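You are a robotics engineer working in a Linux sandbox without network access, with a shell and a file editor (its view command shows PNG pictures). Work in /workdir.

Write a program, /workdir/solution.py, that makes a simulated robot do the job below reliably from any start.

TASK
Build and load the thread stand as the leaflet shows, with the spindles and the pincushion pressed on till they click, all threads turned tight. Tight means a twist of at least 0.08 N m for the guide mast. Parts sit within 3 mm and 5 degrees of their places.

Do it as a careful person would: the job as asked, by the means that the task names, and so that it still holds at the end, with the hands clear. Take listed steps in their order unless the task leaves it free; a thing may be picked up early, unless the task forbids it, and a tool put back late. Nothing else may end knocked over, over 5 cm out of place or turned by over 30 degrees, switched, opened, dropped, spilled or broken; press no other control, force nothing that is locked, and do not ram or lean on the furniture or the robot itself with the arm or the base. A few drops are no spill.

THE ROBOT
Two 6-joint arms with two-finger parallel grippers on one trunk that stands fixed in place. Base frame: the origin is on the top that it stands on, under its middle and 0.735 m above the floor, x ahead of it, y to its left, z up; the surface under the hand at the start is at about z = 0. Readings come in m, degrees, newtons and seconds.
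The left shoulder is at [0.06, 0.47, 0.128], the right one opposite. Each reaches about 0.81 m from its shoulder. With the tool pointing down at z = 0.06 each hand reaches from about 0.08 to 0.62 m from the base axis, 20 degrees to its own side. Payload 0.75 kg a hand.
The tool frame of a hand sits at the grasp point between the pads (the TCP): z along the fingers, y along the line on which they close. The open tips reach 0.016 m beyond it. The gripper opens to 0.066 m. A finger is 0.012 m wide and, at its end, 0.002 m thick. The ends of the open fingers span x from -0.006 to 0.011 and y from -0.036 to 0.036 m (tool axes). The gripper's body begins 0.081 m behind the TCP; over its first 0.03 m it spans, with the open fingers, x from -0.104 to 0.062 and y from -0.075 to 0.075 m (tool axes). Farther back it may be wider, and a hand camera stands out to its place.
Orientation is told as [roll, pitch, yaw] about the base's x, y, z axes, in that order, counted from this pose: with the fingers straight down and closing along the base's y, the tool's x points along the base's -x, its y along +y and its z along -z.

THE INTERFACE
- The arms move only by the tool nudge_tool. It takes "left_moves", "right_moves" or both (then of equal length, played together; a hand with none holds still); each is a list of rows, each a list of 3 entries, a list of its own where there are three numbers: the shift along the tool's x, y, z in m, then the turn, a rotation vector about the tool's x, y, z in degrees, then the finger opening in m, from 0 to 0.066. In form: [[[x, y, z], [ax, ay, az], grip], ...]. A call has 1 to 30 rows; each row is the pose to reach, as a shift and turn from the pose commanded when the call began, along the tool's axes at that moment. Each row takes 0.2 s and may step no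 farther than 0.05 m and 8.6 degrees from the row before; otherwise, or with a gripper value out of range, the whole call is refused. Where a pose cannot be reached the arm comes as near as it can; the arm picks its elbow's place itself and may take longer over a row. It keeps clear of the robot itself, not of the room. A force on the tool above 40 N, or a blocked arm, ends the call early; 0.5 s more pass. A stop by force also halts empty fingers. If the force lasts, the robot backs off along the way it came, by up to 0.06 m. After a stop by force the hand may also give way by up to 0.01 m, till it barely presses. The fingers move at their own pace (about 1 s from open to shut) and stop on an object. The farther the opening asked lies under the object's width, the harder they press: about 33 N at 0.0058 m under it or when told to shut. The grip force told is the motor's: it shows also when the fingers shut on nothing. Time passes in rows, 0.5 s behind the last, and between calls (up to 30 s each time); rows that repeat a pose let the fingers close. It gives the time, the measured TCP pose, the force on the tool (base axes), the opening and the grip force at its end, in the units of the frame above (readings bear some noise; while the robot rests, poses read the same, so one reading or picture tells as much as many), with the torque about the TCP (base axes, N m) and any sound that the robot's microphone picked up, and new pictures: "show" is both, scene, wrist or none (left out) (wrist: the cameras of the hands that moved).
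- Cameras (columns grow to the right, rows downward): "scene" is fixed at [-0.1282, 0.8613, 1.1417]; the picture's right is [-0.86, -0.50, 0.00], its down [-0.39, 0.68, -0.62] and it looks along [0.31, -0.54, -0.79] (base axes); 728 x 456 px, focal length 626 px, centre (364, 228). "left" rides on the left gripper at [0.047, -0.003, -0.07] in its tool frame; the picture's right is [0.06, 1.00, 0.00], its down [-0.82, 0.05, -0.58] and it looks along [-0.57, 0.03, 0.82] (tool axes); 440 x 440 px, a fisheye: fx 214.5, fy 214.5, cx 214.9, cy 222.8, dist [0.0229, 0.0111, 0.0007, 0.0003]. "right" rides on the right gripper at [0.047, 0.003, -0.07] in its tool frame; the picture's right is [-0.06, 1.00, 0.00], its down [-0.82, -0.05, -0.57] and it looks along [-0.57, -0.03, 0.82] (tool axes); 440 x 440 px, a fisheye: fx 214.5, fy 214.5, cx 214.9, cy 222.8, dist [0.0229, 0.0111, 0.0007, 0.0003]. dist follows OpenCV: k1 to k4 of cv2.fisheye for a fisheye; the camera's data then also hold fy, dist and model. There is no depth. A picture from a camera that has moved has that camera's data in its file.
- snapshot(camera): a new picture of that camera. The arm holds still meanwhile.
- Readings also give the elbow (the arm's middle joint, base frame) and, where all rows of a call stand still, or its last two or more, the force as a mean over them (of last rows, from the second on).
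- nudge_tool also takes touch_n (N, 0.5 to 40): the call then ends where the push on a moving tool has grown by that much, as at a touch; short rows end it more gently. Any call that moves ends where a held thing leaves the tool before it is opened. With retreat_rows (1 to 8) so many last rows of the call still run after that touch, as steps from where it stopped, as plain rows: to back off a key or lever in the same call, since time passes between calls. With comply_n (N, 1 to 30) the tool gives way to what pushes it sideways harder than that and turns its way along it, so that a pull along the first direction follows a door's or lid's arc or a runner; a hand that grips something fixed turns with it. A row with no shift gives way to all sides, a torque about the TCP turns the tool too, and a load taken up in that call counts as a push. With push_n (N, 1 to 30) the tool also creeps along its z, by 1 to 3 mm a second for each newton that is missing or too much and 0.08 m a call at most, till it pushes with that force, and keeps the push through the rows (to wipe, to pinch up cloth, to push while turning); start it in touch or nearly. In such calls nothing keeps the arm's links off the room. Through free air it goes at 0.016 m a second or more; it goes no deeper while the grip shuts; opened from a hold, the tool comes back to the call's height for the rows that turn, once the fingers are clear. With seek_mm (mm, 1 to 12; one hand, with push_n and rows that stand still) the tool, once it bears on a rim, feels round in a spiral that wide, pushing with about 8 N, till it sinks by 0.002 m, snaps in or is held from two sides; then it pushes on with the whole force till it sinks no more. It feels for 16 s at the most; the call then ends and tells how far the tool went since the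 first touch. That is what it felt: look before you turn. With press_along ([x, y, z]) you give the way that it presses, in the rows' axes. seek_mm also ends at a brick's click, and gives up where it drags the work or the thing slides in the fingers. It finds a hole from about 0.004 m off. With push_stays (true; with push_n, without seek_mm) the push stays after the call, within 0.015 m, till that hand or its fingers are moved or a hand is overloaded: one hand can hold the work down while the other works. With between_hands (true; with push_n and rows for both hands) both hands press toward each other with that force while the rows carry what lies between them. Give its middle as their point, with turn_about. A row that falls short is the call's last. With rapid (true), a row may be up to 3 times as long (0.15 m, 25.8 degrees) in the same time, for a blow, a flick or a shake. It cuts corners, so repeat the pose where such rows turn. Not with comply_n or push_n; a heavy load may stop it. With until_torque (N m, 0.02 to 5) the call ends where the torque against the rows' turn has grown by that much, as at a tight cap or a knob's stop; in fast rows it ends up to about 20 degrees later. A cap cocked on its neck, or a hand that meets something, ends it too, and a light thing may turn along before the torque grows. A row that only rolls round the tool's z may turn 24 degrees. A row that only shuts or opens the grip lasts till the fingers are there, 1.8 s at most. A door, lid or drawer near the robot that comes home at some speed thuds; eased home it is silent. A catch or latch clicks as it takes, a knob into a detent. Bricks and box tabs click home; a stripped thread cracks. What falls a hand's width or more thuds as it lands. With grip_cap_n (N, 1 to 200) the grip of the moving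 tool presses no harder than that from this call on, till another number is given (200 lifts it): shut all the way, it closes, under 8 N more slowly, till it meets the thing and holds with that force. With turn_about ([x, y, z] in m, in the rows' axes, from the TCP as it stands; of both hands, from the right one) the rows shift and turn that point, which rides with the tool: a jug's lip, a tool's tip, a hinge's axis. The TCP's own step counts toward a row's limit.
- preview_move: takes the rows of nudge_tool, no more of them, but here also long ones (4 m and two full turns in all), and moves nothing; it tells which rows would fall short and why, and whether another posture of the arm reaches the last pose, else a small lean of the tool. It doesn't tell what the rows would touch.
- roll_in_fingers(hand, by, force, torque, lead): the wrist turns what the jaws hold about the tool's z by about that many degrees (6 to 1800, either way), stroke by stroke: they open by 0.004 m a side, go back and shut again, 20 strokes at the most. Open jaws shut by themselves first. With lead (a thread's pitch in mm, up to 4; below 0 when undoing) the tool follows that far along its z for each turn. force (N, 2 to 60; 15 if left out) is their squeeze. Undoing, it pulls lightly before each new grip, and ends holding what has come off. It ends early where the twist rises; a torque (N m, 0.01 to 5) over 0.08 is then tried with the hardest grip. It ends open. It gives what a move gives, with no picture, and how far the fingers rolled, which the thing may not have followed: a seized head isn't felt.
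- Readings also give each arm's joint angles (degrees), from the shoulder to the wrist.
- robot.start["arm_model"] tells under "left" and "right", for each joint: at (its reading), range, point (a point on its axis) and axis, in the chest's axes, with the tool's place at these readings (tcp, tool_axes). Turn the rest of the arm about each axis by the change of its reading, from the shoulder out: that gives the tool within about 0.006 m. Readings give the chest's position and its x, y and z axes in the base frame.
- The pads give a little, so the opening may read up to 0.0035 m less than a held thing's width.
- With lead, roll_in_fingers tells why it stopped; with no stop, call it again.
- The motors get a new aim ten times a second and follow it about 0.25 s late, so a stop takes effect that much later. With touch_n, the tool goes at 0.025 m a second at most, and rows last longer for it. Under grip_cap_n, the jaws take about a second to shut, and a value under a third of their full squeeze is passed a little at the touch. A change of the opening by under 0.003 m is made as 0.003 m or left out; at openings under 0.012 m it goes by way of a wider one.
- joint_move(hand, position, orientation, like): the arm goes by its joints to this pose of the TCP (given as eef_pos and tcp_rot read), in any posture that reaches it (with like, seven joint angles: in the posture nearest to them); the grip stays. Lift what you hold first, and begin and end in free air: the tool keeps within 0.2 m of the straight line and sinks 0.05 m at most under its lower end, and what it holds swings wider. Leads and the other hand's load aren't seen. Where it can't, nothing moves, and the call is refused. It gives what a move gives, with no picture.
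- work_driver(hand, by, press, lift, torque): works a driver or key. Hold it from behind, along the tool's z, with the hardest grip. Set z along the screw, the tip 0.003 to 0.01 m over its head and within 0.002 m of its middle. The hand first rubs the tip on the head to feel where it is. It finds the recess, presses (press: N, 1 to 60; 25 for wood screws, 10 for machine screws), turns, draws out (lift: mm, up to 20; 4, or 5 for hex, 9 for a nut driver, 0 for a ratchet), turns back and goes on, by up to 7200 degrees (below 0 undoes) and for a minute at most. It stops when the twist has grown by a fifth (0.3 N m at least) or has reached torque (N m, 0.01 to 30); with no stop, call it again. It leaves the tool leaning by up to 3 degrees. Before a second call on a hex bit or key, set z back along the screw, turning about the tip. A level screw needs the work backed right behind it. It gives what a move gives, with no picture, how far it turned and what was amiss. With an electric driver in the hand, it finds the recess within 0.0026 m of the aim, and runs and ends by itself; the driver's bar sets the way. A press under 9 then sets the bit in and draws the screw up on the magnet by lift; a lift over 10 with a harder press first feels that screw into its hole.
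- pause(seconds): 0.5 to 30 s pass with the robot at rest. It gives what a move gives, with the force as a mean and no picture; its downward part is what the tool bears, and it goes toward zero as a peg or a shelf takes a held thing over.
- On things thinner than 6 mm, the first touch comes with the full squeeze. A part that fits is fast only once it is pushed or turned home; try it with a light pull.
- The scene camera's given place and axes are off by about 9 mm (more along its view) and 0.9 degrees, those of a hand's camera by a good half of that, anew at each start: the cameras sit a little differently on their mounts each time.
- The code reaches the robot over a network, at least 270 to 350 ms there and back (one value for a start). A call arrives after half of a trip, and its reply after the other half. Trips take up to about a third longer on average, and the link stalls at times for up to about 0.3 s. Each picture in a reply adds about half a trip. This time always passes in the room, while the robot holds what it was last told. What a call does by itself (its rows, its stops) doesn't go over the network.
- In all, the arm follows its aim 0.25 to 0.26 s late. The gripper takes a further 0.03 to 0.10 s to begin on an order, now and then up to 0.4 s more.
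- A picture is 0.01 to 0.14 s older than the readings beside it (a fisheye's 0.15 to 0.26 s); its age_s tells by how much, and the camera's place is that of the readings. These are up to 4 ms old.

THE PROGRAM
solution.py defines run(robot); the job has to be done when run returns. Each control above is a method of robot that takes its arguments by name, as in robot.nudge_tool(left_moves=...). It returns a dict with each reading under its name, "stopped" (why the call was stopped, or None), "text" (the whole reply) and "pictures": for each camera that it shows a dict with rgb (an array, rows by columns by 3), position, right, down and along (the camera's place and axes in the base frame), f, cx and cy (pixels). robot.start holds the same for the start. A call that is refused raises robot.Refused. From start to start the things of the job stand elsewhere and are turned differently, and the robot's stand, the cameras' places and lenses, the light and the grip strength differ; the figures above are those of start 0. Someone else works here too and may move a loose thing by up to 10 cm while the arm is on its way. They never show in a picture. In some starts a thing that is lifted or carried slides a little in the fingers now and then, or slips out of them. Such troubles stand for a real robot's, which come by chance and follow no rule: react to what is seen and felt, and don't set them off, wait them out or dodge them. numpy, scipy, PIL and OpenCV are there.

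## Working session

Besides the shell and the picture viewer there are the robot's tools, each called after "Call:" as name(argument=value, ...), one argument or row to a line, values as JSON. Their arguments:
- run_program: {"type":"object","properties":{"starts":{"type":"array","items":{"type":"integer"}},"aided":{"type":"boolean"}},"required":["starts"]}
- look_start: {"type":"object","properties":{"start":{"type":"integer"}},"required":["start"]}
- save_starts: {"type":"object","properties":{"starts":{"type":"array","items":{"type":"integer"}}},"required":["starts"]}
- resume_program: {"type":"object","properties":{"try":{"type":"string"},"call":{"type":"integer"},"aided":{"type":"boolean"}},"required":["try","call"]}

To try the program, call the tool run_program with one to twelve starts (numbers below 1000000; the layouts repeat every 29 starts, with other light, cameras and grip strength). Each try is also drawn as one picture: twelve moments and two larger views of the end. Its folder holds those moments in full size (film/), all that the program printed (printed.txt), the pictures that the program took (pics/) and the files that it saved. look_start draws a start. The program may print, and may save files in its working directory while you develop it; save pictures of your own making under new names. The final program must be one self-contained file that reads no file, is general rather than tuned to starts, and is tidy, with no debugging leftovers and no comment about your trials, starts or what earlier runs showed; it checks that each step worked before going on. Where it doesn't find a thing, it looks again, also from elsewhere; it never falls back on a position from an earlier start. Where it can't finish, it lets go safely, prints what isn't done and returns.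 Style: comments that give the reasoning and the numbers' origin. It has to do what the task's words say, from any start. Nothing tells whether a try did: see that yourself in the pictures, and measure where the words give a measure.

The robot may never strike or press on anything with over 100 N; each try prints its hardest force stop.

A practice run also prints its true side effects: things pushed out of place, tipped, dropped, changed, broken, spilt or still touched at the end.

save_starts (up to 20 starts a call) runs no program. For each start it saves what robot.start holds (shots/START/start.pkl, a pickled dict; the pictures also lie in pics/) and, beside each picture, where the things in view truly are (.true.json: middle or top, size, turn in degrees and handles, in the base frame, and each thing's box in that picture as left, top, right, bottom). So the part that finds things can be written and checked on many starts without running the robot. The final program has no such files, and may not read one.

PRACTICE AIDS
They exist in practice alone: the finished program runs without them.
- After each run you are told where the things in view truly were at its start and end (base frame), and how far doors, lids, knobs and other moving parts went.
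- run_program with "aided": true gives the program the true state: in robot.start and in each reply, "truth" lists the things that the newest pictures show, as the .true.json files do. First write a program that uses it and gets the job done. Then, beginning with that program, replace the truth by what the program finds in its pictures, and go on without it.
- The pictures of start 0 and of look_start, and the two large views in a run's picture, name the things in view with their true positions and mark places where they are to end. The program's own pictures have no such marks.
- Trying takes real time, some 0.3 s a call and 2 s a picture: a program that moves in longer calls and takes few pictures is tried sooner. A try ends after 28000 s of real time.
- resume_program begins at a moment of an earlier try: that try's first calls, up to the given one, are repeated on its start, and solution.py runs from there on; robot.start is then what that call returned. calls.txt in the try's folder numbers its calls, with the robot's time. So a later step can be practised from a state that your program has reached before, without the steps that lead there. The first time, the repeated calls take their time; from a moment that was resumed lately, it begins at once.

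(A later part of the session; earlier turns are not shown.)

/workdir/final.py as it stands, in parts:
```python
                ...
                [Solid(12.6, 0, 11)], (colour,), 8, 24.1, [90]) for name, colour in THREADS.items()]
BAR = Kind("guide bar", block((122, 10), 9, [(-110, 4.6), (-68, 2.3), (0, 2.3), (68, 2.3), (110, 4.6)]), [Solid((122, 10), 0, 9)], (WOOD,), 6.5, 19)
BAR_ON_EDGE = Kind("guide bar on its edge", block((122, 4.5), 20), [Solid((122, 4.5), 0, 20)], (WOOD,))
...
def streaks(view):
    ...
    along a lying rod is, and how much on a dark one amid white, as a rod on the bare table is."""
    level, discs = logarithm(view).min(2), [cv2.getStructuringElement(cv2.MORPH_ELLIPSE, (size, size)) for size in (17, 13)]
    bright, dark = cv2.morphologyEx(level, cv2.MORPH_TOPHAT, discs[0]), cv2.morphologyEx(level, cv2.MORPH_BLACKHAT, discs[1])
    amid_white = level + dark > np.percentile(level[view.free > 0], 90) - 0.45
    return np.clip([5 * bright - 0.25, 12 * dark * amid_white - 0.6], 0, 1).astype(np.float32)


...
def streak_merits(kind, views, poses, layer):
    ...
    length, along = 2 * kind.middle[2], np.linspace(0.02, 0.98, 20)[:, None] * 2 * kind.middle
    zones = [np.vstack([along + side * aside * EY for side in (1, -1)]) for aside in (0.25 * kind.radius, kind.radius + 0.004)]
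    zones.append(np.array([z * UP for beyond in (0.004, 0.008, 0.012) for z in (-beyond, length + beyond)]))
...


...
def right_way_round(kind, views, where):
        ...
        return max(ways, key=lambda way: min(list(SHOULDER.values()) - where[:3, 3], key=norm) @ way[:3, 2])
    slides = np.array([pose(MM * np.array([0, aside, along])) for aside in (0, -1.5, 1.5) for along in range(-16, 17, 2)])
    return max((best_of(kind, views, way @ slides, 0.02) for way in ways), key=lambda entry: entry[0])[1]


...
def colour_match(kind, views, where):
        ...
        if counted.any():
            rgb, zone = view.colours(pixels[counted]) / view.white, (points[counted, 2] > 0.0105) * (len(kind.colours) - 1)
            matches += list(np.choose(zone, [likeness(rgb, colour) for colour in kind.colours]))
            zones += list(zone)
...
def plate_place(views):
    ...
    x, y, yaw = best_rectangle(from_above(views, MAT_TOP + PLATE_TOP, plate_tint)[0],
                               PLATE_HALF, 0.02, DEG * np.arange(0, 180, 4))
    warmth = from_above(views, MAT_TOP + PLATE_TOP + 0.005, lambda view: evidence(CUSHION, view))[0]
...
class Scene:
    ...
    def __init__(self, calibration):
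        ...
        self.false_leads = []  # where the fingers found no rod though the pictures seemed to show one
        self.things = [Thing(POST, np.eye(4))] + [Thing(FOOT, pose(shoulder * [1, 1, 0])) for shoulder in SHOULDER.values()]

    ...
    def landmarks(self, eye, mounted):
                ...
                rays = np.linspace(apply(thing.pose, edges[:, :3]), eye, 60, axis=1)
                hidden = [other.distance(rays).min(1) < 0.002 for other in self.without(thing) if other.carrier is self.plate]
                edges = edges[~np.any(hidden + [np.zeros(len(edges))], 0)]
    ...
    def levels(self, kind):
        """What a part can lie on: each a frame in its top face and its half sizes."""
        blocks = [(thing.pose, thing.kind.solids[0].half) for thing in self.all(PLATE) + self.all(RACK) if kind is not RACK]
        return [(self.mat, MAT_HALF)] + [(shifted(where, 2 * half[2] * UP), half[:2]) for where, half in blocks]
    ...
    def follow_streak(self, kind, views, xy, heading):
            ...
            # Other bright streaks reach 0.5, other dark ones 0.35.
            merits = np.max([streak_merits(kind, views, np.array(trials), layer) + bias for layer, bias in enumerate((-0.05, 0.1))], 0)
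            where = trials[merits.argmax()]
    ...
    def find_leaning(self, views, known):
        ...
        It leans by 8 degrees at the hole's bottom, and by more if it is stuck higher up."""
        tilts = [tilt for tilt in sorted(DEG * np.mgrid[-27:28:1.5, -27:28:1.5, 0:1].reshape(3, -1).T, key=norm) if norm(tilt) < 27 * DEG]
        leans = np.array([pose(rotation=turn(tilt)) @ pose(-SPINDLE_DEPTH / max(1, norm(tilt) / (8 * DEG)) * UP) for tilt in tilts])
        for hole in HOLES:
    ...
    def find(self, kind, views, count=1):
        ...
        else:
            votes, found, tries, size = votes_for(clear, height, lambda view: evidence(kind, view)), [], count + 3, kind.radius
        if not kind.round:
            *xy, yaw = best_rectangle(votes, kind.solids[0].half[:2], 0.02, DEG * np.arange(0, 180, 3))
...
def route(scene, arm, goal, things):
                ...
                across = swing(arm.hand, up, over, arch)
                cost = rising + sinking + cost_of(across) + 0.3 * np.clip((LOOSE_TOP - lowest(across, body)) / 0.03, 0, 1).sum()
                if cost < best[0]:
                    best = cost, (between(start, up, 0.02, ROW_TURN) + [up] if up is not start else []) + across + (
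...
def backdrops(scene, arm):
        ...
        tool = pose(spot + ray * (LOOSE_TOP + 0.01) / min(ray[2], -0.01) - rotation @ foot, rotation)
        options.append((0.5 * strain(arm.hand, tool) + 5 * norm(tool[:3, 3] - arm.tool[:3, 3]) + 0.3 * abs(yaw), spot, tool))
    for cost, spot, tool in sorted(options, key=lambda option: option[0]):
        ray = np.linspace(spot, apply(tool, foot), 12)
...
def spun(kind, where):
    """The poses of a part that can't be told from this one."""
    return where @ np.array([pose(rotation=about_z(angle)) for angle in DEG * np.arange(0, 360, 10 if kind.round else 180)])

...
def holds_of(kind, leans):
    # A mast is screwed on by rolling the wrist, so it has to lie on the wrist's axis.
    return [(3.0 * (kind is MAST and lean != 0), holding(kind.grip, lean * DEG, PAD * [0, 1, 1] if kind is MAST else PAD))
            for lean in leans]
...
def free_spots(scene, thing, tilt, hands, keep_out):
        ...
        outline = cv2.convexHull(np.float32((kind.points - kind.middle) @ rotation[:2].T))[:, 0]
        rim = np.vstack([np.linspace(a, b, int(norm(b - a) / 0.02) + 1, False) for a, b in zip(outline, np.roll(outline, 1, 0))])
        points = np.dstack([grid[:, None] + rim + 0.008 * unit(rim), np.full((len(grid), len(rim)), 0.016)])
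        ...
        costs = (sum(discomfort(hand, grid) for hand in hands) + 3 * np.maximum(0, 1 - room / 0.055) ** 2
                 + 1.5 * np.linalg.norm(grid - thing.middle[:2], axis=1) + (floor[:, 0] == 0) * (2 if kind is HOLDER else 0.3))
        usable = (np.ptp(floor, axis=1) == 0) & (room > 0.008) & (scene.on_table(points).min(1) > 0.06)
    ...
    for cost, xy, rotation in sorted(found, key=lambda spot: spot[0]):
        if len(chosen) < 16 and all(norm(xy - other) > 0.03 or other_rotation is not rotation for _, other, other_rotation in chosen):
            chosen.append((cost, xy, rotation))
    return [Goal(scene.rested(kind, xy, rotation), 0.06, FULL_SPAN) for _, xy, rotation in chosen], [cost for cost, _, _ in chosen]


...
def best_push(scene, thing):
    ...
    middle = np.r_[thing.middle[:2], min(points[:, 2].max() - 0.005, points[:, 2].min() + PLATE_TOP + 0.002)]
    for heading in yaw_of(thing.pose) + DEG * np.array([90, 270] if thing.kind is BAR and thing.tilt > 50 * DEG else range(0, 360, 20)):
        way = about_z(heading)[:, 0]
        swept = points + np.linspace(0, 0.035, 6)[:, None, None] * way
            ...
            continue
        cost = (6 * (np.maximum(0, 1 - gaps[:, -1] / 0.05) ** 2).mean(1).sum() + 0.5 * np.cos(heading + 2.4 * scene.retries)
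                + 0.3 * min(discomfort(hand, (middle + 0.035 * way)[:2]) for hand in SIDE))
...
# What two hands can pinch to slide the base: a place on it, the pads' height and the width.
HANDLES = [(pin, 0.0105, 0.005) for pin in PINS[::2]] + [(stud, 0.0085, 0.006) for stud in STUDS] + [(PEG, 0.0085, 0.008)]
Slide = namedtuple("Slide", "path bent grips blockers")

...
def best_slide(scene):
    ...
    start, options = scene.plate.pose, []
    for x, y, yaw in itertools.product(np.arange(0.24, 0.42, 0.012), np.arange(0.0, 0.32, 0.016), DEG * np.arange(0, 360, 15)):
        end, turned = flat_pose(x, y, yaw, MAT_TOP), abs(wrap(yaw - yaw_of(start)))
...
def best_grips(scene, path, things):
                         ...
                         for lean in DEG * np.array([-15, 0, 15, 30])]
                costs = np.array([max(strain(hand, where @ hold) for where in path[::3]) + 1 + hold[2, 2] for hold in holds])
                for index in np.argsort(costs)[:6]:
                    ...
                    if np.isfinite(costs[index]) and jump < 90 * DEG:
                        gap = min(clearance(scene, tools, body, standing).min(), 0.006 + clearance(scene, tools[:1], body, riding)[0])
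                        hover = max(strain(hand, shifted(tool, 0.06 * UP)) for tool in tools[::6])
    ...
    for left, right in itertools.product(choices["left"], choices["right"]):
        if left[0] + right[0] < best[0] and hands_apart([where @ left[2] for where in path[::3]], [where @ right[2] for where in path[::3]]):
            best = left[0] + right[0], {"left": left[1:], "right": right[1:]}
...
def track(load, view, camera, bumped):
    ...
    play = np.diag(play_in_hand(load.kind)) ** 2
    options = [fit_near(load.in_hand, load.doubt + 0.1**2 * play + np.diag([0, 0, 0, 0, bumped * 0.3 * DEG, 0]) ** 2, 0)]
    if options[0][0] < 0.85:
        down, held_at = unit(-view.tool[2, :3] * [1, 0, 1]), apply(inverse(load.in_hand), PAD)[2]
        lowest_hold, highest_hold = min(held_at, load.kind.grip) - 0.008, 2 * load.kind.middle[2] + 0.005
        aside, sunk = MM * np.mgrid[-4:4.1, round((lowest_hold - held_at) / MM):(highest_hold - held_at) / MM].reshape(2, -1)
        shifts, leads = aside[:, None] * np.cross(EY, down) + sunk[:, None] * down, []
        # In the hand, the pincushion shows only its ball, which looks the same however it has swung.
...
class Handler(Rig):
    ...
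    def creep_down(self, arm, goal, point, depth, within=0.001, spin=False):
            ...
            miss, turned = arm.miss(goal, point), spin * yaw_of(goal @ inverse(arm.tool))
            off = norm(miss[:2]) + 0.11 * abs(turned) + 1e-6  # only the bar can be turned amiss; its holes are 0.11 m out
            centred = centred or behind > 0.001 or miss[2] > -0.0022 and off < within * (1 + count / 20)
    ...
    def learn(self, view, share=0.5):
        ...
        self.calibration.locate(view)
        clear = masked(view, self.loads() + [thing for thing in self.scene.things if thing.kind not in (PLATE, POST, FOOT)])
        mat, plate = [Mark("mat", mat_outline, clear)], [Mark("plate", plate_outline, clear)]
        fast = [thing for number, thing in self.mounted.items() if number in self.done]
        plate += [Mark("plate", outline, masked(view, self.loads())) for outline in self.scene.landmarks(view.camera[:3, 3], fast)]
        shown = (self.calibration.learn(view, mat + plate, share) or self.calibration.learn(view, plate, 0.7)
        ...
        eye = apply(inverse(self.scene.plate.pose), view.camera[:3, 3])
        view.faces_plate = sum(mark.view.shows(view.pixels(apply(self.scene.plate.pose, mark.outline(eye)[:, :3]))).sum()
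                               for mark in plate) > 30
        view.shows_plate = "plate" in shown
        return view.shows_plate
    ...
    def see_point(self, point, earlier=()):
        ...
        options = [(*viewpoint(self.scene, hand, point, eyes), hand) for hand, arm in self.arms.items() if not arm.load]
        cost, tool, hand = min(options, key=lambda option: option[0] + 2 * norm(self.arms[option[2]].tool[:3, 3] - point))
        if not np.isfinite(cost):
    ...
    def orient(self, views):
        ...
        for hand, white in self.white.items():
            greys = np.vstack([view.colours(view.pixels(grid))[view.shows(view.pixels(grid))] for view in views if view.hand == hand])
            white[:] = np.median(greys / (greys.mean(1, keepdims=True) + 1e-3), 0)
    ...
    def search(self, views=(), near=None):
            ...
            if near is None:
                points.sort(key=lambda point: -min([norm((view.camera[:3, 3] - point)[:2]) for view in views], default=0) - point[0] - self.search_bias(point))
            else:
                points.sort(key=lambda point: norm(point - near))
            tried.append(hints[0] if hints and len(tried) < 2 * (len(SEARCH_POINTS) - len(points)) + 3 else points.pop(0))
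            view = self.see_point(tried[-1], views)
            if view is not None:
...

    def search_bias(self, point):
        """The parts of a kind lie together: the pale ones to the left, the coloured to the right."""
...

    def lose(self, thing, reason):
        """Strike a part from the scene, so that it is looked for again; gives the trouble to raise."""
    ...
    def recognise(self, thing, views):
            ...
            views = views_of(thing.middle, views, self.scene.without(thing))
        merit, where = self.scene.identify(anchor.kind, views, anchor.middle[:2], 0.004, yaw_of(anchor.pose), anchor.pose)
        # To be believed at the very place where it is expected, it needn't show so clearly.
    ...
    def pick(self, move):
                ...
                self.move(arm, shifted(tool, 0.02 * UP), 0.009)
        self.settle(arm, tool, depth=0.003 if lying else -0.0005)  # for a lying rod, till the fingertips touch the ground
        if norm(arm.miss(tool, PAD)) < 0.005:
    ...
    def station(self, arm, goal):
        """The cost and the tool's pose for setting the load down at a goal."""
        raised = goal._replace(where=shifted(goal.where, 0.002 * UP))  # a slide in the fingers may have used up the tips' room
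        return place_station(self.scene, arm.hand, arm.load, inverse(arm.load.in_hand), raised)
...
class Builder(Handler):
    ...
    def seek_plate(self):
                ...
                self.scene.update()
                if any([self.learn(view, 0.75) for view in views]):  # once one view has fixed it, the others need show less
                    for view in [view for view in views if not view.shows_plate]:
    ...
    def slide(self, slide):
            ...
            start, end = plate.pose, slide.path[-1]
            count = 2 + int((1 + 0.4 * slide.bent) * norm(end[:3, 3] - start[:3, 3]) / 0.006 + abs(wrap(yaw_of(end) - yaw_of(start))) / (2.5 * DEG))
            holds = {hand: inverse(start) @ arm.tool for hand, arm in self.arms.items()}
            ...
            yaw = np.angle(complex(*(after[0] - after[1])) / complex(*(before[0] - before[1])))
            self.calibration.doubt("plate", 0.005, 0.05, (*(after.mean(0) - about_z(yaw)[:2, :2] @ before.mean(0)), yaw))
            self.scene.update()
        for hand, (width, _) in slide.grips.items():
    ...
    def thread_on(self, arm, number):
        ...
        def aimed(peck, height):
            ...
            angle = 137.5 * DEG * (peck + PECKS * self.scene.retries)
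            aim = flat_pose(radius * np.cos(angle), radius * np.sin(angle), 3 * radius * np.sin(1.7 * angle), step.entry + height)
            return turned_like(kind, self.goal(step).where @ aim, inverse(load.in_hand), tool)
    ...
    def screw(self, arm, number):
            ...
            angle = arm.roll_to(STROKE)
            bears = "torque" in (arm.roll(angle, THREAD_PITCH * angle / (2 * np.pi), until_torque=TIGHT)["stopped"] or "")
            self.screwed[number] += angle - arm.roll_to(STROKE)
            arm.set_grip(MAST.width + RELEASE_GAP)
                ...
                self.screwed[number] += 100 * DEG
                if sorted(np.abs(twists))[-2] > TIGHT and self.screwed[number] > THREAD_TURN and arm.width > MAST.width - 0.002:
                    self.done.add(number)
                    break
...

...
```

```bash
cd /workdir && cat src/p3_calibration.py src/p4_motion.py; cat ed.py
```

```text
# ----------------------------------------------------------------------------
# Calibration: one Kalman filter for both arms' errors, the cameras' mounts, the
# mat and the stand's base plate. Every picture that shows them improves it.
# ----------------------------------------------------------------------------
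# The mat and the plate, measured in rectified pictures. The plate's x runs along it
# toward the pincushion's peg, its y from the bobbin pins toward the masts' studs.
MAT_HALF = np.array([0.429, 0.169])
MAT_TOP = 0.009
TABLE_HALF = np.array([0.615, 0.39])  # the mat lies within 0.01 m of the middle of a top 0.01 m larger
TABLE_NEAR = -0.06  # the x of its near edge, which lies just behind the robot's post
PLATE_HALF = np.array([0.130, 0.065])
PLATE_TOP = 0.014
HOLES = [np.array([x, 0.0, PLATE_TOP]) for x in (-0.068, 0.0, 0.068)]
HOLE_RADIUS = 0.004
PINS = [np.array([x, -0.046, PLATE_TOP]) for x in (-0.068, 0.0, 0.068)]
STUDS = [np.array([x, 0.047, PLATE_TOP]) for x in (-0.110, 0.110)]
PEG = np.array([0.110, -0.043, PLATE_TOP])
TIP_HEIGHT, TIP_RADIUS = 0.0148, 0.0022
STUD_SHAPE = Round([(2.8, 0), (2.8, 8), (2, 9)], (-1.5, 0.6, 0.6, 0), spacing=2)
PEG_SHAPE = Round([(4, 0), (4, 9)], (-0.8, 0.2, 0.5, 0), spacing=2)

# A finger's edges as its camera sees them (tool frame, y from the pad's face), triangulated
# from pictures at several openings; and a loose rim round all that the finger covers.
FINGER_EDGES = [((8.27, 2.27, 15), (15.27, 18.0, -20), (0, 1, 1), 14),
                ((8, 0.12, 15.84), (0, 0.12, 15.84), (0, -1, 0), 5),
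                ((-2.1, 0.25, 14), (-21.6, 5.58, -40), (0, -1, 0), 16)]
FINGER_SHADOW = MM * np.array([[9.5, -1, 17], [-3, -1, 17], [-37, 8.5, -80], [-37, 120, -80],
                               [30, 120, -50], [26, 40, -38], [17, 19, -19], [9.5, 3, 17]])


def finger_outline(width):
    edges = [line_edge((MM * np.array(a) + width / 2 * EY) * [1, side, 1],
                       (MM * np.array(b) + width / 2 * EY) * [1, side, 1],
                       np.array(outward) * [1, side, 1], DARKER, count)
             for a, b, outward, count in FINGER_EDGES for side in (1, -1)]
    return lambda eye: np.vstack(edges)


def mat_outline(eye):
    return slab_edges(eye, MAT_HALF, -MAT_TOP, 0, DARKER, DARKER, 0.015)


def plate_outline(eye):
    # The plate is told by its blue-green tint, which the shadow beside it lacks.
    edges = [slab_edges(eye, PLATE_HALF, 0, PLATE_TOP, (1.6, -0.65, -0.65, 0), (2, -1, -1, 0), 0.006)]
    # Where a side is seen broadly, the top is brighter than that.
    creases = slab_edges(np.zeros(3), PLATE_HALF, 0, PLATE_TOP, None, BRIGHTER, 0.006)
    edges.append(creases[((eye - creases[:, :3]) * creases[:, 6:9]).sum(1) > 0.15 * eye[2]])
    edges += [ring_edge(hole, HOLE_RADIUS, DARKER, 10) for hole in HOLES]
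    for place, shape in ((STUDS[0], STUD_SHAPE), (STUDS[1], STUD_SHAPE), (PEG, PEG_SHAPE)):
        edges.append(shape.outline(eye - place) + np.r_[place, np.zeros(10)])
    # A pin's round tip mirrors the ceiling, and so shows as a bright disc from all sides.
    for tip in np.array(PINS) + TIP_HEIGHT * UP:
        disc = ring_edge(np.zeros(3), TIP_RADIUS, BRIGHTER, 12)
        disc[:, :9] = (disc[:, :9].reshape(-1, 3) @ turn_onto(UP, eye - tip).T).reshape(-1, 9)
        edges.append(disc + np.r_[tip, np.zeros(10)])
    return np.vstack(edges)


# An outline that is fixed in the mat's or the plate's frame, and the view with all that hides it left out.
Mark = namedtuple("Mark", "frame outline view")


class Calibration:
    # For each arm: six joint offsets, the shoulder's place, two link lengths, the camera's
    # mount. The spreads follow the task's figures (2 to 6 degrees at the tool; a camera some
    # 5 mm and 0.5 degrees off, more along its view).
    ARM_SPREAD = np.r_[DEG * np.array([1.3, 0.8, 0.8, 2.5, 2.0, 2.5]), [1.2 * MM] * 5,
                       MM * np.array([4, 4, 9]), [0.35 * DEG] * 3]
    ARM = {"left": slice(0, 17), "right": slice(17, 34)}
    FLAT = {"mat": slice(34, 37), "plate": slice(37, 40)}  # x, y, yaw
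    # What no model explains of one reading: the encoders' steps and the gears' play.
    JITTER = np.r_[[0.5 * MM] * 3, [0.12 * DEG] * 3]

    def __init__(self, start):
        self.state = np.zeros(40)
        self.covariance = np.diag(np.r_[self.ARM_SPREAD, self.ARM_SPREAD, [1e-6] * 6] ** 2)
        self.mount = {hand: inverse(tool_reading(start, hand)) @ camera_of(start["pictures"][hand])
                      for hand in SIDE}

    def tool(self, hand, joints, state=None):
        """Where the tool truly is when the joints read so."""
        errors = (self.state if state is None else state)[self.ARM[hand]]
        return shifted(forward(hand, joints + errors[:6], errors[9:11]), errors[6:9])

    def joints(self, hand, tool):
        """What the joints read when the tool truly is there."""
        errors = self.state[self.ARM[hand]]
        aim = shifted(tool, -errors[6:9])
        joints = joints_for(hand, aim)
        stretch = forward(hand, joints, errors[9:11])[:3, 3] - forward(hand, joints)[:3, 3]
        return joints_for(hand, shifted(aim, -stretch)) - errors[:6]

    def camera_in_tool(self, hand, state=None):
        errors = (self.state if state is None else state)[self.ARM[hand]]
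        return self.mount[hand] @ from_twist(errors[11:])

    def frame(self, name, state=None):
        return flat_pose(*(self.state if state is None else state)[self.FLAT[name]], MAT_TOP)

    def locate(self, view):
        """Give a view the poses that the readings and the calibration so far tell."""
        view.tool = self.tool(view.hand, view.joints) @ view.jitter
        view.camera = view.tool @ self.camera_in_tool(view.hand)
        view.uncover()
        view.cover_fingers()

    def doubt(self, name, shift, angle, guess=None):
        """Admit that the mat or the plate may have moved so far, or start from a new guess."""
        part = self.FLAT[name]
        if guess is not None:
            self.state[part] = guess
            self.covariance[part, :] = self.covariance[:, part] = 0
        self.covariance[part, part] += np.diag([shift, shift, angle]) ** 2

    def _absorb(self, fit, factor):
        size = len(self.state)
        self.state = self.state + factor @ fit.z[:size]
        self.covariance = factor @ np.linalg.inv(fit.weight)[:size, :size] @ factor.T

    def learn_mount(self, views):
        """Place a camera on its hand by where it sees the fingers."""
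        factor = np.linalg.cholesky(self.covariance)
        for view in views:
            view.uncover()
        fit = fit_outlines(
            [(view, finger_outline(view.width)) for view in views],
            lambda z: [inverse(self.camera_in_tool(views[0].hand, self.state + factor @ z))] * len(views),
            len(self.state))
        good = fit.found.sum() > 0.75 * fit.seen.sum()
        if good:
            self._absorb(fit, factor)
        for view in views:
            self.locate(view)
        return good

    def _fit_view(self, view, marks, covariance):
        factor, size = np.linalg.cholesky(covariance), len(self.state)

        def place(z):
            state = self.state + factor @ z[:size]
            tool = self.tool(view.hand, view.joints, state) @ from_twist(self.JITTER * z[size:])
            world = inverse(tool @ self.camera_in_tool(view.hand, state))
            return [world @ self.frame(mark.frame, state) for mark in marks]

        return fit_outlines([(mark.view, mark.outline) for mark in marks], place, size + 6), factor

    def learn(self, view, marks, share):
        """Refine the filter and the view's pose by these marks, unless the picture has less than
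        this share of the edges of the mat or the plate. Gives those of the two that it shows clearly."""
        fit, factor = self._fit_view(view, marks, self.covariance)
        owners = np.array([[mark.frame == name for mark in marks] for name in self.FLAT])
        found, seen = owners @ fit.found, owners @ fit.seen
        if found[1] < 0.8 * seen[1]:
            # The plate slides easily. It is taken to have been nudged if that explains clearly more edges.
            nudged = self._fit_view(view, marks, self.covariance + np.diag(np.r_[np.zeros(37), 0.004, 0.004, 0.025] ** 2))
            if DEBUG: DEBUG('try', fit, nudged)
            if nudged[0].found.sum() > fit.found.sum() + 12 + 0.08 * seen[1]:
                fit, factor = nudged
                found, seen = owners @ fit.found, owners @ fit.seen
                if DEBUG: DEBUG('note', 'nudged', (factor @ fit.z[:40])[37:] * [1e3, 1e3, 57], fit.found, fit.seen)
        if DEBUG: DEBUG('learn', fit.found, fit.seen, '%.1f' % norm(fit.z))
        if found.sum() < 12 or (found < share * seen - 6).any() or norm(fit.z) > 7:
            return []
        view.jitter = from_twist(self.JITTER * fit.z[-6:])
        self._absorb(fit, factor)
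        self.locate(view)
        return list(itertools.compress(self.FLAT, found > np.clip(0.7 * seen, 10, 25)))


def tool_reading(reply, hand):
    rotation = Rotation.from_euler("xyz", reply[hand + "_tcp_rot"], degrees=True).as_matrix()
    return pose(reply[hand + "_eef_pos"], rotation @ TOOL_DOWN)


# ----------------------------------------------------------------------------
# Moving the arms. All poses here are true poses; the calibration turns them
# into joint readings, and a model of the soft servos turns those into commands.
# ----------------------------------------------------------------------------
OPEN = 0.066
PAD = np.array([0.003, 0.0, 0.011])  # where the pads hold: in their middle, 5 mm from their ends
TIPS = np.array([0.003, 0.0, 0.016])
# Friction leaves a soft joint up to PLAY short of its aim in the way that it last moved.
PLAY = DEG * np.array([0.09, 0.68, 0.22, 0.04, 0.06, 0.02])
# The servos' stiffness in N m per radian, from how far the joints give when the tool pushes.
STIFFNESS = np.array([43, 265, 227, 10, 37, 10])
MAX_ROWS = 30
# A row may step 0.05 m and 8.6 degrees; taking up the play needs the rest.
ROW_SHIFT, ROW_TURN = 0.028, 4.8 * DEG


class Arm:
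    def __init__(self, rig, hand):
        self.rig, self.hand = rig, hand
        self.slack = np.zeros(6)  # how much of the play each command has taken up
        self.aim = self.sent = None  # the joints last aimed at, and the pose sent for them
        self.jitter = np.eye(4)  # by how much the latest picture put the tool off the calibration's model
        self.grip = OPEN
        self.load = None

    @property
    def joints(self):
        return joints_for(self.hand, tool_reading(self.rig.reply, self.hand))

    @property
    def tool(self):
        return self.rig.calibration.tool(self.hand, self.joints) @ self.jitter

    def joints_at(self, tool):
        return self.rig.calibration.joints(self.hand, tool @ inverse(self.jitter))

    @property
    def width(self):
        return self.rig.reply[self.hand + "_width"]

    @property
    def force(self):
        return np.array(self.rig.reply[self.hand + "_ft_force"])

    def command(self, joints, slack):
        """The pose to ask for, for the joints to come to rest so. The arm's weight pulls the
        shoulder down by about 2.2 degrees for each m of reach, and the elbow by 0.4."""
        reach = norm((apply(forward(self.hand, joints), -0.1 * UP) - SHOULDER[self.hand])[:2])
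        return forward(self.hand, joints - DEG * np.array([0, 2.2 * reach, 0.4, 0, 0, 0]) + slack)

    def anchor(self):
        """Take it that nothing pushes on the arm: what is left of the last aim is then an
        error of the model, and the next rows make up for it."""
        self.aim = self.joints
        self.sent = self.command(self.aim, self.slack)

    def _row(self, origin):
        self.sent = self.command(self.aim, self.slack)
        twist = to_twist(inverse(origin) @ self.sent)
        return [list(twist[:3]), list(twist[3:] / DEG), self.grip]

    def rows(self, path):
        """A row for each pose, with the friction's play taken up."""
        self.anchor()
        origin, rows = self.sent, []
        for tool in path:
            aim = self.joints_at(tool)
            change, self.aim = wrap(aim - self.aim), aim
            # The play is taken up faster than the joint moves, but not at once.
            self.slack = np.clip(self.slack + 6 * change, -PLAY, PLAY)
            rows.append(self._row(origin))
        return rows

    def bear(self, force, point=PAD):
        """Aim the joints so that a point of the tool pushes straight down with this force. A plain
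        move down would also push it outward, as the soft joints give way unevenly."""
        if self.sent is None:
            self.anchor()
        joints, origin, rows = self.joints, self.sent, []
        heights = [apply(forward(self.hand, joints + 1e-4 * e), point)[2] for e in [*np.eye(6), np.zeros(6)]]
        give = -force * (heights[:6] - heights[6]) / 1e-4 / STIFFNESS
        first, last = np.r_[self.aim, self.slack], np.r_[joints + give, np.clip(give, -PLAY, PLAY)]
        for both in np.linspace(first, last, 3 + int(abs(last - first).max() / DEG))[1:]:
            self.aim, self.slack = both[:6], both[6:]
            rows.append(self._row(origin))
        return self.nudge(rows[:MAX_ROWS])

    def nudge(self, rows, **options):
        reply = self.rig.call("nudge_tool", **{self.hand + "_moves": rows}, **options)
        if reply["stopped"]:
            self.sent = None
        return reply

    def follow(self, path, **options):
        return self.rig.follow({self.hand: path}, **options)

    def line(self, goal, step=0.02, **options):
        """Move straight to a pose, step m a row, and ease in over the last rows."""
        path = between(self.tool, goal, min(step, ROW_SHIFT), ROW_TURN)
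        before = path[-2] if len(path) > 1 else self.tool
        return self.follow(path[:-1] + between(before, goal, step / 2.5, ROW_TURN / 2.5), **options)

    def fine_turns(self, tool, point, shift, spin=0.0):
        """The turns of the last four joints that shift a point of the tool and spin it about the
        vertical. The first two have too much play for fine moves; the price is a slight tilt."""
        joints = self.joints_at(tool)
        here, *near = (forward(self.hand, joints + 1e-4 * e) for e in [np.zeros(6), *np.eye(6)[2:]])
        effects = [np.r_[apply(there, point) - apply(here, point), yaw_of(there @ inverse(here))] for there in near]
        return np.r_[0, 0, 1e-4 * np.linalg.solve(np.transpose(effects), np.r_[shift, spin])]

    def poised(self, tool, point, height):
        """The pose from which creeping down by this height ends in the given one."""
        joints = self.joints_at(tool) + self.fine_turns(tool, point, height * UP)
        return self.rig.calibration.tool(self.hand, joints) @ self.jitter

    def creep(self, point, shift, spin=0.0):
        """A step of a millimetre or so. Any longer move ends about a millimetre off, at random."""
        if self.sent is None:
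            self.anchor()
        turns = self.fine_turns(self.tool, point, shift, spin)
        self.aim, self.slack = self.aim + turns, np.clip(self.slack + 4 * turns, -PLAY, PLAY) * [0, 0, 1, 1, 1, 1]
        return self.nudge([self._row(self.sent)])["stopped"]

    def miss(self, goal, point=(0, 0, 0)):
        """From where a point of the tool is to where it would be at the goal."""
        return apply(goal, point) - apply(self.tool, point)

    def hold_still(self, rows=1, **options):
        return self.nudge([[[0, 0, 0], [0, 0, 0], self.grip]] * rows, **options)

    def roll(self, angle, sink=0.0, step=23 * DEG, **options):
        """Turn the last joint alone, clockwise as the camera looks, and sink along its axis."""
        count = int(np.ceil(abs(angle) / step)) or 1
        self.sent = None
        return self.nudge([[[0, 0, sink * part], [0, 0, angle / DEG * part], self.grip]
                           for part in np.arange(1, count + 1) / count], **options)

    def roll_to(self, end):
        """The roll that brings the last joint to this angle from its middle."""
        return end + SIDE[self.hand] * self.joints[5]

    def set_grip(self, opening, **options):
        self.grip = float(np.clip(opening, 0, OPEN))
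        return self.hold_still(**options)


class Rig:
    """The robot, its calibration and its latest readings."""

    def __init__(self, robot):
        self.robot, self.reply = robot, dict(robot.start)
        self.calibration = Calibration(robot.start)
        self.arms = {hand: Arm(self, hand) for hand in SIDE}
        self.white = {hand: np.ones(3) for hand in SIDE}  # what grey looks like to each camera

    def call(self, name, **arguments):
        try:
            reply = getattr(self.robot, name)(**arguments)
        except self.robot.Refused as refusal:
            raise Trouble(f"the robot refused a move: {refusal}") from refusal
        self.reply.update(reply)
        return reply

    def follow(self, paths, **options):
        """Move one hand or both along poses; gives the reason if the robot stopped on the way."""
        for first in range(0, min(map(len, paths.values())), MAX_ROWS):
            moves = {hand + "_moves": self.arms[hand].rows(path[first:first + MAX_ROWS])
                     for hand, path in paths.items()}
            stopped = self.call("nudge_tool", **moves, **options)["stopped"]
            if stopped:
                for hand in paths:
                    self.arms[hand].sent = None
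                return stopped
        return None

    def look(self, hand):
        picture = self.robot.snapshot(camera=hand)["pictures"][hand]
        view = View(hand, picture, self.arms[hand].width, self.calibration.mount[hand])
        view.white = self.white[hand]
        self.calibration.locate(view)
        return view


def sub(p,a,b,c=None):
    p='/workdir/src/'+[f for f in __import__('os').listdir('/workdir/src') if f.startswith(p+'_')][0]; s=open(p).read()
    if c is None: assert a in s,(p,a); s=s.replace(a,b)
    else: i=s.index(a); j=s.index(b,i) if b else len(s); s=s[:i]+c+s[j:]
    open(p,'w').write(s)
```

```bash
cd /workdir && cp -r src bak/src_ctx18 && cp final.py /tmp/before.py && cat > wrap.py <<'E'
import glob,re,ast
def path(p): return glob.glob(f'/workdir/src/{p}_*.py')[0]
def brk(p,*parts):
    """break the one long line that holds all parts before each of them, aligned with the open bracket"""
    L=open(path(p)).read().split('\n')
    idx=[i for i,l in enumerate(L) if len(l)>120 and 'DEBUG' not in l and 'self.note(' not in l and all(x in l for x in parts)]
    assert len(idx)==1,(p,parts,idx)
    i=idx[0]
    for x in parts:
        l=L[i]; k=l.rindex(x); head=l[:k].rstrip(); stack=[]
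        for j in range(max(0,i-3),i+1):
            s=head if j==i else L[j].split('  # ')[0]
            for c,ch in enumerate(s):
                if ch in '([{': stack.append(c)
                elif ch in ')]}' and stack: stack.pop()
        assert stack,(p,x)
        L[i:i+1]=[head,' '*(stack[-1]+1)+l[k:]]; i+=1
    open(path(p),'w').write('\n'.join(L))
def up(p,comment,new):
    L=open(path(p)).read().split('\n')
    i,=[i for i,l in enumerate(L) if l.endswith('  # '+comment)]
    l=L[i]; L[i:i+1]=[re.match(' *',l)[0]+'# '+new,l[:-len(comment)-4]]
    open(path(p),'w').write('\n'.join(L))
brk('p5','[Solid((122, 10), 0, 9)]')
brk('p6','for aside in (0.25')
brk('p6','for aside in (0, -1.5')
brk('p6','for shoulder in SHOULDER.values()]')
brk('p6','for other in self.without(thing) if')
brk('p6','for thing in self.all(PLATE)')
brk('p6','for layer, bias')
brk('p6','DEG * np.arange(0, 180, 4))')
brk('p6','if norm(tilt) < 27')
brk('p6','for tilt in tilts])')
brk('p7','for side in (1, -1)]')
brk('p7','for angle in DEG * np.arange(0, 360, 10 if')
brk('p7','holding(kind.grip, lean')
brk('p7','for a, b in zip(outline')
brk('p7','+ (floor[:, 0] == 0)')
brk('p7','for _, other, other_rotation')
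brk('p7','+ 0.5 * np.cos(heading + 2.4')
brk('p7','DEG * np.arange(0, 360, 15)):')
brk('p7','for hold in holds])')
brk('p7','0.006 + clearance(scene, tools[:1]')
brk('p7','[where @ right[2] for')
brk('p8','if thing.kind not in (PLATE, POST, FOOT)])')
brk('p8','for outline in self.scene.landmarks')
brk('p8','key=lambda option: option[0] + 2')
brk('p8','for view in views if view.hand == hand])')
brk('p8','for view in views]')
brk('p8','yaw_of(anchor.pose), anchor.pose)')
brk('p9','+ abs(wrap(yaw_of(end) - yaw_of(start))) / (2.5')
brk('p9','3 * radius * np.sin(1.7')
brk('p9','0 if thing.kind.round else 0.3')
brk('p9','or not np.isfinite(self.station(arm')
brk('p9','and lost_at is not None')
up('p8','only the bar can be turned amiss; its holes are 0.11 m out','Only the bar can be turned amiss; its holes are 0.11 m out.')
up('p8','for a lying rod, till the fingertips touch the ground','For a lying rod, it goes on till the fingertips touch the ground.')
up('p8',"a slide in the fingers may have used up the tips' room","A slide in the fingers may have used up the tips' room.")
up('p9','once one view has fixed it, the others need show less','Once one view has fixed it, the others need show less.')
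up('p9','rods roll and topple','Rods roll and topple, so they are put down only late.')
E
python3 wrap.py && python3 build.py && python3 -c "
import ast;print('same tree:',ast.dump(ast.parse(open('/tmp/before.py').read()))==ast.dump(ast.parse(open('/workdir/final.py').read())))"
PYTHONPATH=/workdir python3 - <<'E'
from ed import sub
sub('p3','''            nudged = self._fit_view(view, marks, self.covariance + np.diag(np.r_[np.zeros(37), 0.004, 0.004, 0.025] ** 2))
''','''            nudge = np.diag(np.r_[np.zeros(37), 0.004, 0.004, 0.025] ** 2)
            nudged = self._fit_view(view, marks, self.covariance + nudge)
''')
sub('p6','''    level, discs = logarithm(view).min(2), [cv2''','''    amid_white = level + dark''','''    level = logarithm(view).min(2)
    bright, dark = (cv2.morphologyEx(level, operation, cv2.getStructuringElement(cv2.MORPH_ELLIPSE, (size, size)))
                    for operation, size in ((cv2.MORPH_TOPHAT, 17), (cv2.MORPH_BLACKHAT, 13)))
''')
sub('p6','''            rgb, zone = view.colours(pixels[counted]) / view.white, (points[counted, 2] > 0.0105) * (len(kind.colours) - 1)
''','''            rgb = view.colours(pixels[counted]) / view.white
            zone = (points[counted, 2] > 0.0105) * (len(kind.colours) - 1)
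''')
sub('p6','''            votes, found, tries, size = votes_for(clear, height, lambda view: evidence(kind, view)), [], count + 3, kind.radius
''','''            votes = votes_for(clear, height, lambda view: evidence(kind, view))
            found, tries, size = [], count + 3, kind.radius
''')
sub('p7','''                cost = rising + sinking + cost_of(across) + 0.3 * np.clip((LOOSE_TOP - lowest(across, body)) / 0.03, 0, 1).sum()
''','''                too_low = np.clip((LOOSE_TOP - lowest(across, body)) / 0.03, 0, 1).sum()
                cost = rising + sinking + cost_of(across) + 0.3 * too_low
''')
sub('p7','''        options.append((0.5 * strain(arm.hand, tool) + 5 * norm(tool[:3, 3] - arm.tool[:3, 3]) + 0.3 * abs(yaw), spot, tool))
''','''        cost = 0.5 * strain(arm.hand, tool) + 5 * norm(tool[:3, 3] - arm.tool[:3, 3]) + 0.3 * abs(yaw)
        options.append((cost, spot, tool))
''')
sub('p7','''    return [Goal(scene.rested(kind, xy, rotation), 0.06, FULL_SPAN) for _, xy, rotation in chosen], [cost for cost, _, _ in chosen]
''','''    goals = [Goal(scene.rested(kind, xy, rotation), 0.06, FULL_SPAN) for _, xy, rotation in chosen]
    return goals, [cost for cost, _, _ in chosen]
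''')
sub('p7','''    for heading in yaw_of(thing.pose) + DEG * np.array([90, 270] if thing.kind is BAR and thing.tilt > 50 * DEG else range(0, 360, 20)):
''','''    headings = [90, 270] if thing.kind is BAR and thing.tilt > 50 * DEG else range(0, 360, 20)
    for heading in yaw_of(thing.pose) + DEG * np.array(headings):
''')
sub('p7','''HANDLES = [(pin, 0.0105, 0.005) for pin in PINS[::2]] + [(stud, 0.0085, 0.006) for stud in STUDS] + [(PEG, 0.0085, 0.008)]
''','''HANDLES = ([(pin, 0.0105, 0.005) for pin in PINS[::2]] + [(stud, 0.0085, 0.006) for stud in STUDS]
           + [(PEG, 0.0085, 0.008)])
''')
sub('p8','''    options = [fit_near(load.in_hand, load.doubt + 0.1**2 * play + np.diag([0, 0, 0, 0, bumped * 0.3 * DEG, 0]) ** 2, 0)]
''','''    bump = np.diag([0, 0, 0, 0, bumped * 0.3 * DEG, 0]) ** 2
    options = [fit_near(load.in_hand, load.doubt + 0.1**2 * play + bump, 0)]
''')
sub('p8','''        aside, sunk = MM * np.mgrid[-4:4.1, round((lowest_hold - held_at) / MM):(highest_hold - held_at) / MM].reshape(2, -1)
''','''        trials = np.mgrid[-4:4.1, round((lowest_hold - held_at) / MM):(highest_hold - held_at) / MM]
        aside, sunk = MM * trials.reshape(2, -1)
''')
sub('p8','''        view.faces_plate = sum(mark.view.shows(view.pixels(apply(self.scene.plate.pose, mark.outline(eye)[:, :3]))).sum()
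                               for mark in plate) > 30
''','''        visible = [mark.view.shows(view.pixels(apply(self.scene.plate.pose, mark.outline(eye)[:, :3])))
                   for mark in plate]
        view.faces_plate = sum(points.sum() for points in visible) > 30
''')
sub('p8','''                points.sort(key=lambda point: -min([norm((view.camera[:3, 3] - point)[:2]) for view in views], default=0) - point[0] - self.search_bias(point))
''','''                points.sort(key=lambda point: -self.promise(point, views))
''')
sub('p8','''            tried.append(hints[0] if hints and len(tried) < 2 * (len(SEARCH_POINTS) - len(points)) + 3 else points.pop(0))
''','''            # Hints may be false, so they get only about every other look.
            hints_turn = len(tried) < 2 * (len(SEARCH_POINTS) - len(points)) + 3
            tried.append(hints[0] if hints and hints_turn else points.pop(0))
''')
sub('p8','''    def search_bias(self, point):''','''    def lose(self''','''    def promise(self, point, views):
        """How much a look at a point is worth: the more, the farther it is from the robot and from where
        these views were taken. The parts of a kind lie together: the pale to the left, the coloured to the right."""
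        unseen = min([norm((view.camera[:3, 3] - point)[:2]) for view in views], default=0)
        likely = any(self.missing(kind) > 0 and (point[1] > 0.1) == (kind in (HOLDER, BAR, RACK)) for kind in PARTS)
        return unseen + point[0] + 0.5 * likely

''')
sub('p9','''            self.calibration.doubt("plate", 0.005, 0.05, (*(after.mean(0) - about_z(yaw)[:2, :2] @ before.mean(0)), yaw))
''','''            x, y = after.mean(0) - about_z(yaw)[:2, :2] @ before.mean(0)
            self.calibration.doubt("plate", 0.005, 0.05, (x, y, yaw))
''')
sub('p9','''            bears = "torque" in (arm.roll(angle, THREAD_PITCH * angle / (2 * np.pi), until_torque=TIGHT)["stopped"] or "")
''','''            stopped = arm.roll(angle, THREAD_PITCH * angle / (2 * np.pi), until_torque=TIGHT)["stopped"]
            bears = "torque" in (stopped or "")
''')
sub('p9','''                if sorted(np.abs(twists))[-2] > TIGHT and self.screwed[number] > THREAD_TURN and arm.width > MAST.width - 0.002:
''','''                tight = sorted(np.abs(twists))[-2] > TIGHT  # in two readings of the four
                if tight and self.screwed[number] > THREAD_TURN and arm.width > MAST.width - 0.002:
''')
sub('p9','''        cost, index, hand = min((*best_station(self.scene, hand, tools, opening, 0.05, self.scene.without(thing), limit=FINE_SPAN), hand)
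''','''        others = self.scene.without(thing)
        cost, index, hand = min((*best_station(self.scene, hand, tools, opening, 0.05, others, limit=FINE_SPAN), hand)
''')
sub('p9','''            views = views_of(thing.middle, [self.sight_plate(arm)], self.scene.without(thing))
''','''            views = views_of(thing.middle, [self.sight_plate(arm)], others)
''')
sub('p9','''            tool = shifted(thing.pose @ hold, (merit > SURE) * (apply(where, grip) - apply(thing.pose, grip)) * [1, 1, 0])
''','''            aside = (apply(where, grip) - apply(thing.pose, grip)) * [1, 1, 0]
            tool = shifted(thing.pose @ hold, (merit > SURE) * aside)
''')
sub('p9','''        arm, tool = self.reach_for(thing, [holding(2 * thing.kind.middle[2], lean * DEG, TIPS) for lean in (0, 15, -15)], 0.0)
''','''        holds = [holding(2 * thing.kind.middle[2], lean * DEG, TIPS) for lean in (0, 15, -15)]
        arm, tool = self.reach_for(thing, holds, 0.0)
''')
sub('p9','''        return next((number for number in waiting if STEPS[number].kind in rods and number not in self.mounted), waiting[0])
''','''        urgent = [number for number in waiting if STEPS[number].kind in rods and number not in self.mounted]
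        return (urgent + waiting)[0]
''')
E
python3 build.py; awk 'length>120 {print FNR": "$0}' final.py; diff /tmp/before.py final.py | grep '^>' | head -150
```

```text
unused: []
2776 lines; 12 over 120
2018:             off = norm(miss[:2]) + 0.11 * abs(turned) + 1e-6  # only the bar can be turned amiss; its holes are 0.11 m out
2216:         views = [masked(view, self.loads() + [rod for rod in self.scene.things if rod.carrier is anchor]) for view in views]
2219:         merit, where = self.scene.identify(anchor.kind, views, anchor.middle[:2], 0.004, yaw_of(anchor.pose), anchor.pose)
2274:         self.settle(arm, tool, depth=0.003 if lying else -0.0005)  # for a lying rod, till the fingertips touch the ground
2319:         raised = goal._replace(where=shifted(goal.where, 0.002 * UP))  # a slide in the fingers may have used up the tips' room
2452:                 if any([self.learn(view, 0.75) for view in views]):  # once one view has fixed it, the others need show less
2486:             count = 2 + int((1 + 0.4 * slide.bent) * norm(end[:3, 3] - start[:3, 3]) / 0.006 + abs(wrap(yaw_of(end) - yaw_of(start))) / (2.5 * DEG))
2533:             aim = flat_pose(radius * np.cos(angle), radius * np.sin(angle), 3 * radius * np.sin(1.7 * angle), step.entry + height)
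2669:             where, merit = fit_pose(thing.kind, near, thing.pose, 0.0008, 0.0015, 0.7 * DEG, 0 if thing.kind.round else 0.3 * DEG)
2722:             regrip = self.scene.retries % 3 == 0 and (step.kind not in RODS or self.scene.retries > 3)  # rods roll and topple
2723:             if arm.load and (regrip or self.is_spare(arm.load, number) or not np.isfinite(self.station(arm, self.goal(step))[0])):
2726:         if (step.kind is not SPINDLE and self.missing(step.kind) > 0 and number not in self.mounted and lost_at is not None
>             nudge = np.diag(np.r_[np.zeros(37), 0.004, 0.004, 0.025] ** 2)
>             nudged = self._fit_view(view, marks, self.covariance + nudge)
> BAR = Kind("guide bar", block((122, 10), 9, [(-110, 4.6), (-68, 2.3), (0, 2.3), (68, 2.3), (110, 4.6)]),
>            [Solid((122, 10), 0, 9)], (WOOD,), 6.5, 19)
>     level = logarithm(view).min(2)
>     bright, dark = (cv2.morphologyEx(level, operation, cv2.getStructuringElement(cv2.MORPH_ELLIPSE, (size, size)))
>                     for operation, size in ((cv2.MORPH_TOPHAT, 17), (cv2.MORPH_BLACKHAT, 13)))
>     zones = [np.vstack([along + side * aside * EY for side in (1, -1)])
>              for aside in (0.25 * kind.radius, kind.radius + 0.004)]
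>     slides = np.array([pose(MM * np.array([0, aside, along]))
>                        for aside in (0, -1.5, 1.5) for along in range(-16, 17, 2)])
>             rgb = view.colours(pixels[counted]) / view.white
>             zone = (points[counted, 2] > 0.0105) * (len(kind.colours) - 1)
>         self.things = [Thing(POST, np.eye(4))] + [Thing(FOOT, pose(shoulder * [1, 1, 0]))
>                                                   for shoulder in SHOULDER.values()]
>                 hidden = [other.distance(rays).min(1) < 0.002
>                           for other in self.without(thing) if other.carrier is self.plate]
>         blocks = [(thing.pose, thing.kind.solids[0].half)
>                   for thing in self.all(PLATE) + self.all(RACK) if kind is not RACK]
>             merits = np.max([streak_merits(kind, views, np.array(trials), layer) + bias
>                              for layer, bias in enumerate((-0.05, 0.1))], 0)
>                 *xy, heading = best_rectangle(votes, np.r_[kind.middle[2], kind.radius], 0.008,
>                                               DEG * np.arange(0, 180, 4))
>         tilts = [tilt for tilt in sorted(DEG * np.mgrid[-27:28:1.5, -27:28:1.5, 0:1].reshape(3, -1).T, key=norm)
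>                  if norm(tilt) < 27 * DEG]
>         leans = np.array([pose(rotation=turn(tilt)) @ pose(-SPINDLE_DEPTH / max(1, norm(tilt) / (8 * DEG)) * UP)
>                           for tilt in tilts])
>             votes = votes_for(clear, height, lambda view: evidence(kind, view))
>             found, tries, size = [], count + 3, kind.radius
>         parts += [((FINGER + opening / 2 * EY) * [1, side, 1], 0.002 + 0.04 * (0.016 - FINGER[:, 2]))
>                   for side in (1, -1)]
>                 too_low = np.clip((LOOSE_TOP - lowest(across, body)) / 0.03, 0, 1).sum()
>                 cost = rising + sinking + cost_of(across) + 0.3 * too_low
>         cost = 0.5 * strain(arm.hand, tool) + 5 * norm(tool[:3, 3] - arm.tool[:3, 3]) + 0.3 * abs(yaw)
>         options.append((cost, spot, tool))
>     return where @ np.array([pose(rotation=about_z(angle))
>                              for angle in DEG * np.arange(0, 360, 10 if kind.round else 180)])
>     return [(3.0 * (kind is MAST and lean != 0),
>              holding(kind.grip, lean * DEG, PAD * [0, 1, 1] if kind is MAST else PAD))
>         rim = np.vstack([np.linspace(a, b, int(norm(b - a) / 0.02) + 1, False)
>                          for a, b in zip(outline, np.roll(outline, 1, 0))])
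>                  + 1.5 * np.linalg.norm(grid - thing.middle[:2], axis=1)
>                  + (floor[:, 0] == 0) * (2 if kind is HOLDER else 0.3))
>         if len(chosen) < 16 and all(norm(xy - other) > 0.03 or other_rotation is not rotation
>                                     for _, other, other_rotation in chosen):
>     goals = [Goal(scene.rested(kind, xy, rotation), 0.06, FULL_SPAN) for _, xy, rotation in chosen]
>     return goals, [cost for cost, _, _ in chosen]
>     headings = [90, 270] if thing.kind is BAR and thing.tilt > 50 * DEG else range(0, 360, 20)
>     for heading in yaw_of(thing.pose) + DEG * np.array(headings):
>         cost = (6 * (np.maximum(0, 1 - gaps[:, -1] / 0.05) ** 2).mean(1).sum()
>                 + 0.5 * np.cos(heading + 2.4 * scene.retries)
> HANDLES = ([(pin, 0.0105, 0.005) for pin in PINS[::2]] + [(stud, 0.0085, 0.006) for stud in STUDS]
>            + [(PEG, 0.0085, 0.008)])
>     for x, y, yaw in itertools.product(np.arange(0.24, 0.42, 0.012), np.arange(0.0, 0.32, 0.016),
>                                        DEG * np.arange(0, 360, 15)):
>                 costs = np.array([max(strain(hand, where @ hold) for where in path[::3]) + 1 + hold[2, 2]
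>                                   for hold in holds])
>                         gap = min(clearance(scene, tools, body, standing).min(),
>                                   0.006 + clearance(scene, tools[:1], body, riding)[0])
>         if left[0] + right[0] < best[0] and hands_apart([where @ left[2] for where in path[::3]],
>                                                         [where @ right[2] for where in path[::3]]):
>     bump = np.diag([0, 0, 0, 0, bumped * 0.3 * DEG, 0]) ** 2
>     options = [fit_near(load.in_hand, load.doubt + 0.1**2 * play + bump, 0)]
>         trials = np.mgrid[-4:4.1, round((lowest_hold - held_at) / MM):(highest_hold - held_at) / MM]
>         aside, sunk = MM * trials.reshape(2, -1)
>         clear = masked(view, self.loads() + [thing for thing in self.scene.things
>                                              if thing.kind not in (PLATE, POST, FOOT)])
>         plate += [Mark("plate", outline, masked(view, self.loads()))
>                   for outline in self.scene.landmarks(view.camera[:3, 3], fast)]
>         visible = [mark.view.shows(view.pixels(apply(self.scene.plate.pose, mark.outline(eye)[:, :3])))
>                    for mark in plate]
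>         view.faces_plate = sum(points.sum() for points in visible) > 30
>         cost, tool, hand = min(options,
>                                key=lambda option: option[0] + 2 * norm(self.arms[option[2]].tool[:3, 3] - point))
>             greys = np.vstack([view.colours(view.pixels(grid))[view.shows(view.pixels(grid))]
>                                for view in views if view.hand == hand])
>                 points.sort(key=lambda point: -self.promise(point, views))
>             # Hints may be false, so they get only about every other look.
>             hints_turn = len(tried) < 2 * (len(SEARCH_POINTS) - len(points)) + 3
>             tried.append(hints[0] if hints and hints_turn else points.pop(0))
>     def promise(self, point, views):
>         """How much a look at a point is worth: the more, the farther it is from the robot and from where
>         these views were taken. The parts of a kind lie together: the pale to the left, the coloured to the right."""
>         unseen = min([norm((view.camera[:3, 3] - point)[:2]) for view in views], default=0)
>         likely = any(self.missing(kind) > 0 and (point[1] > 0.1) == (kind in (HOLDER, BAR, RACK)) for kind in PARTS)
>         return unseen + point[0] + 0.5 * likely
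>             x, y = after.mean(0) - about_z(yaw)[:2, :2] @ before.mean(0)
>             self.calibration.doubt("plate", 0.005, 0.05, (x, y, yaw))
>             stopped = arm.roll(angle, THREAD_PITCH * angle / (2 * np.pi), until_torque=TIGHT)["stopped"]
>             bears = "torque" in (stopped or "")
>                 tight = sorted(np.abs(twists))[-2] > TIGHT  # in two readings of the four
>                 if tight and self.screwed[number] > THREAD_TURN and arm.width > MAST.width - 0.002:
>         others = self.scene.without(thing)
>         cost, index, hand = min((*best_station(self.scene, hand, tools, opening, 0.05, others, limit=FINE_SPAN), hand)
>             views = views_of(thing.middle, [self.sight_plate(arm)], others)
>             aside = (apply(where, grip) - apply(thing.pose, grip)) * [1, 1, 0]
>             tool = shifted(thing.pose @ hold, (merit > SURE) * aside)
>         holds = [holding(2 * thing.kind.middle[2], lean * DEG, TIPS) for lean in (0, 15, -15)]
>         arm, tool = self.reach_for(thing, holds, 0.0)
>         urgent = [number for number in waiting if STEPS[number].kind in rods and number not in self.mounted]
>         return (urgent + waiting)[0]Traceback (most recent call last):
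  File "/workdir/wrap.py", line 49, in <module>
    brk('p8','for view in views]')
    ~~~^^^^^^^^^^^^^^^^^^^^^^^^^^^
  File "/workdir/wrap.py", line 7, in brk
    assert len(idx)==1,(p,parts,idx)
           ^^^^^^^^^^^
AssertionError: ('p8', ('for view in views]',), [286, 308])
```

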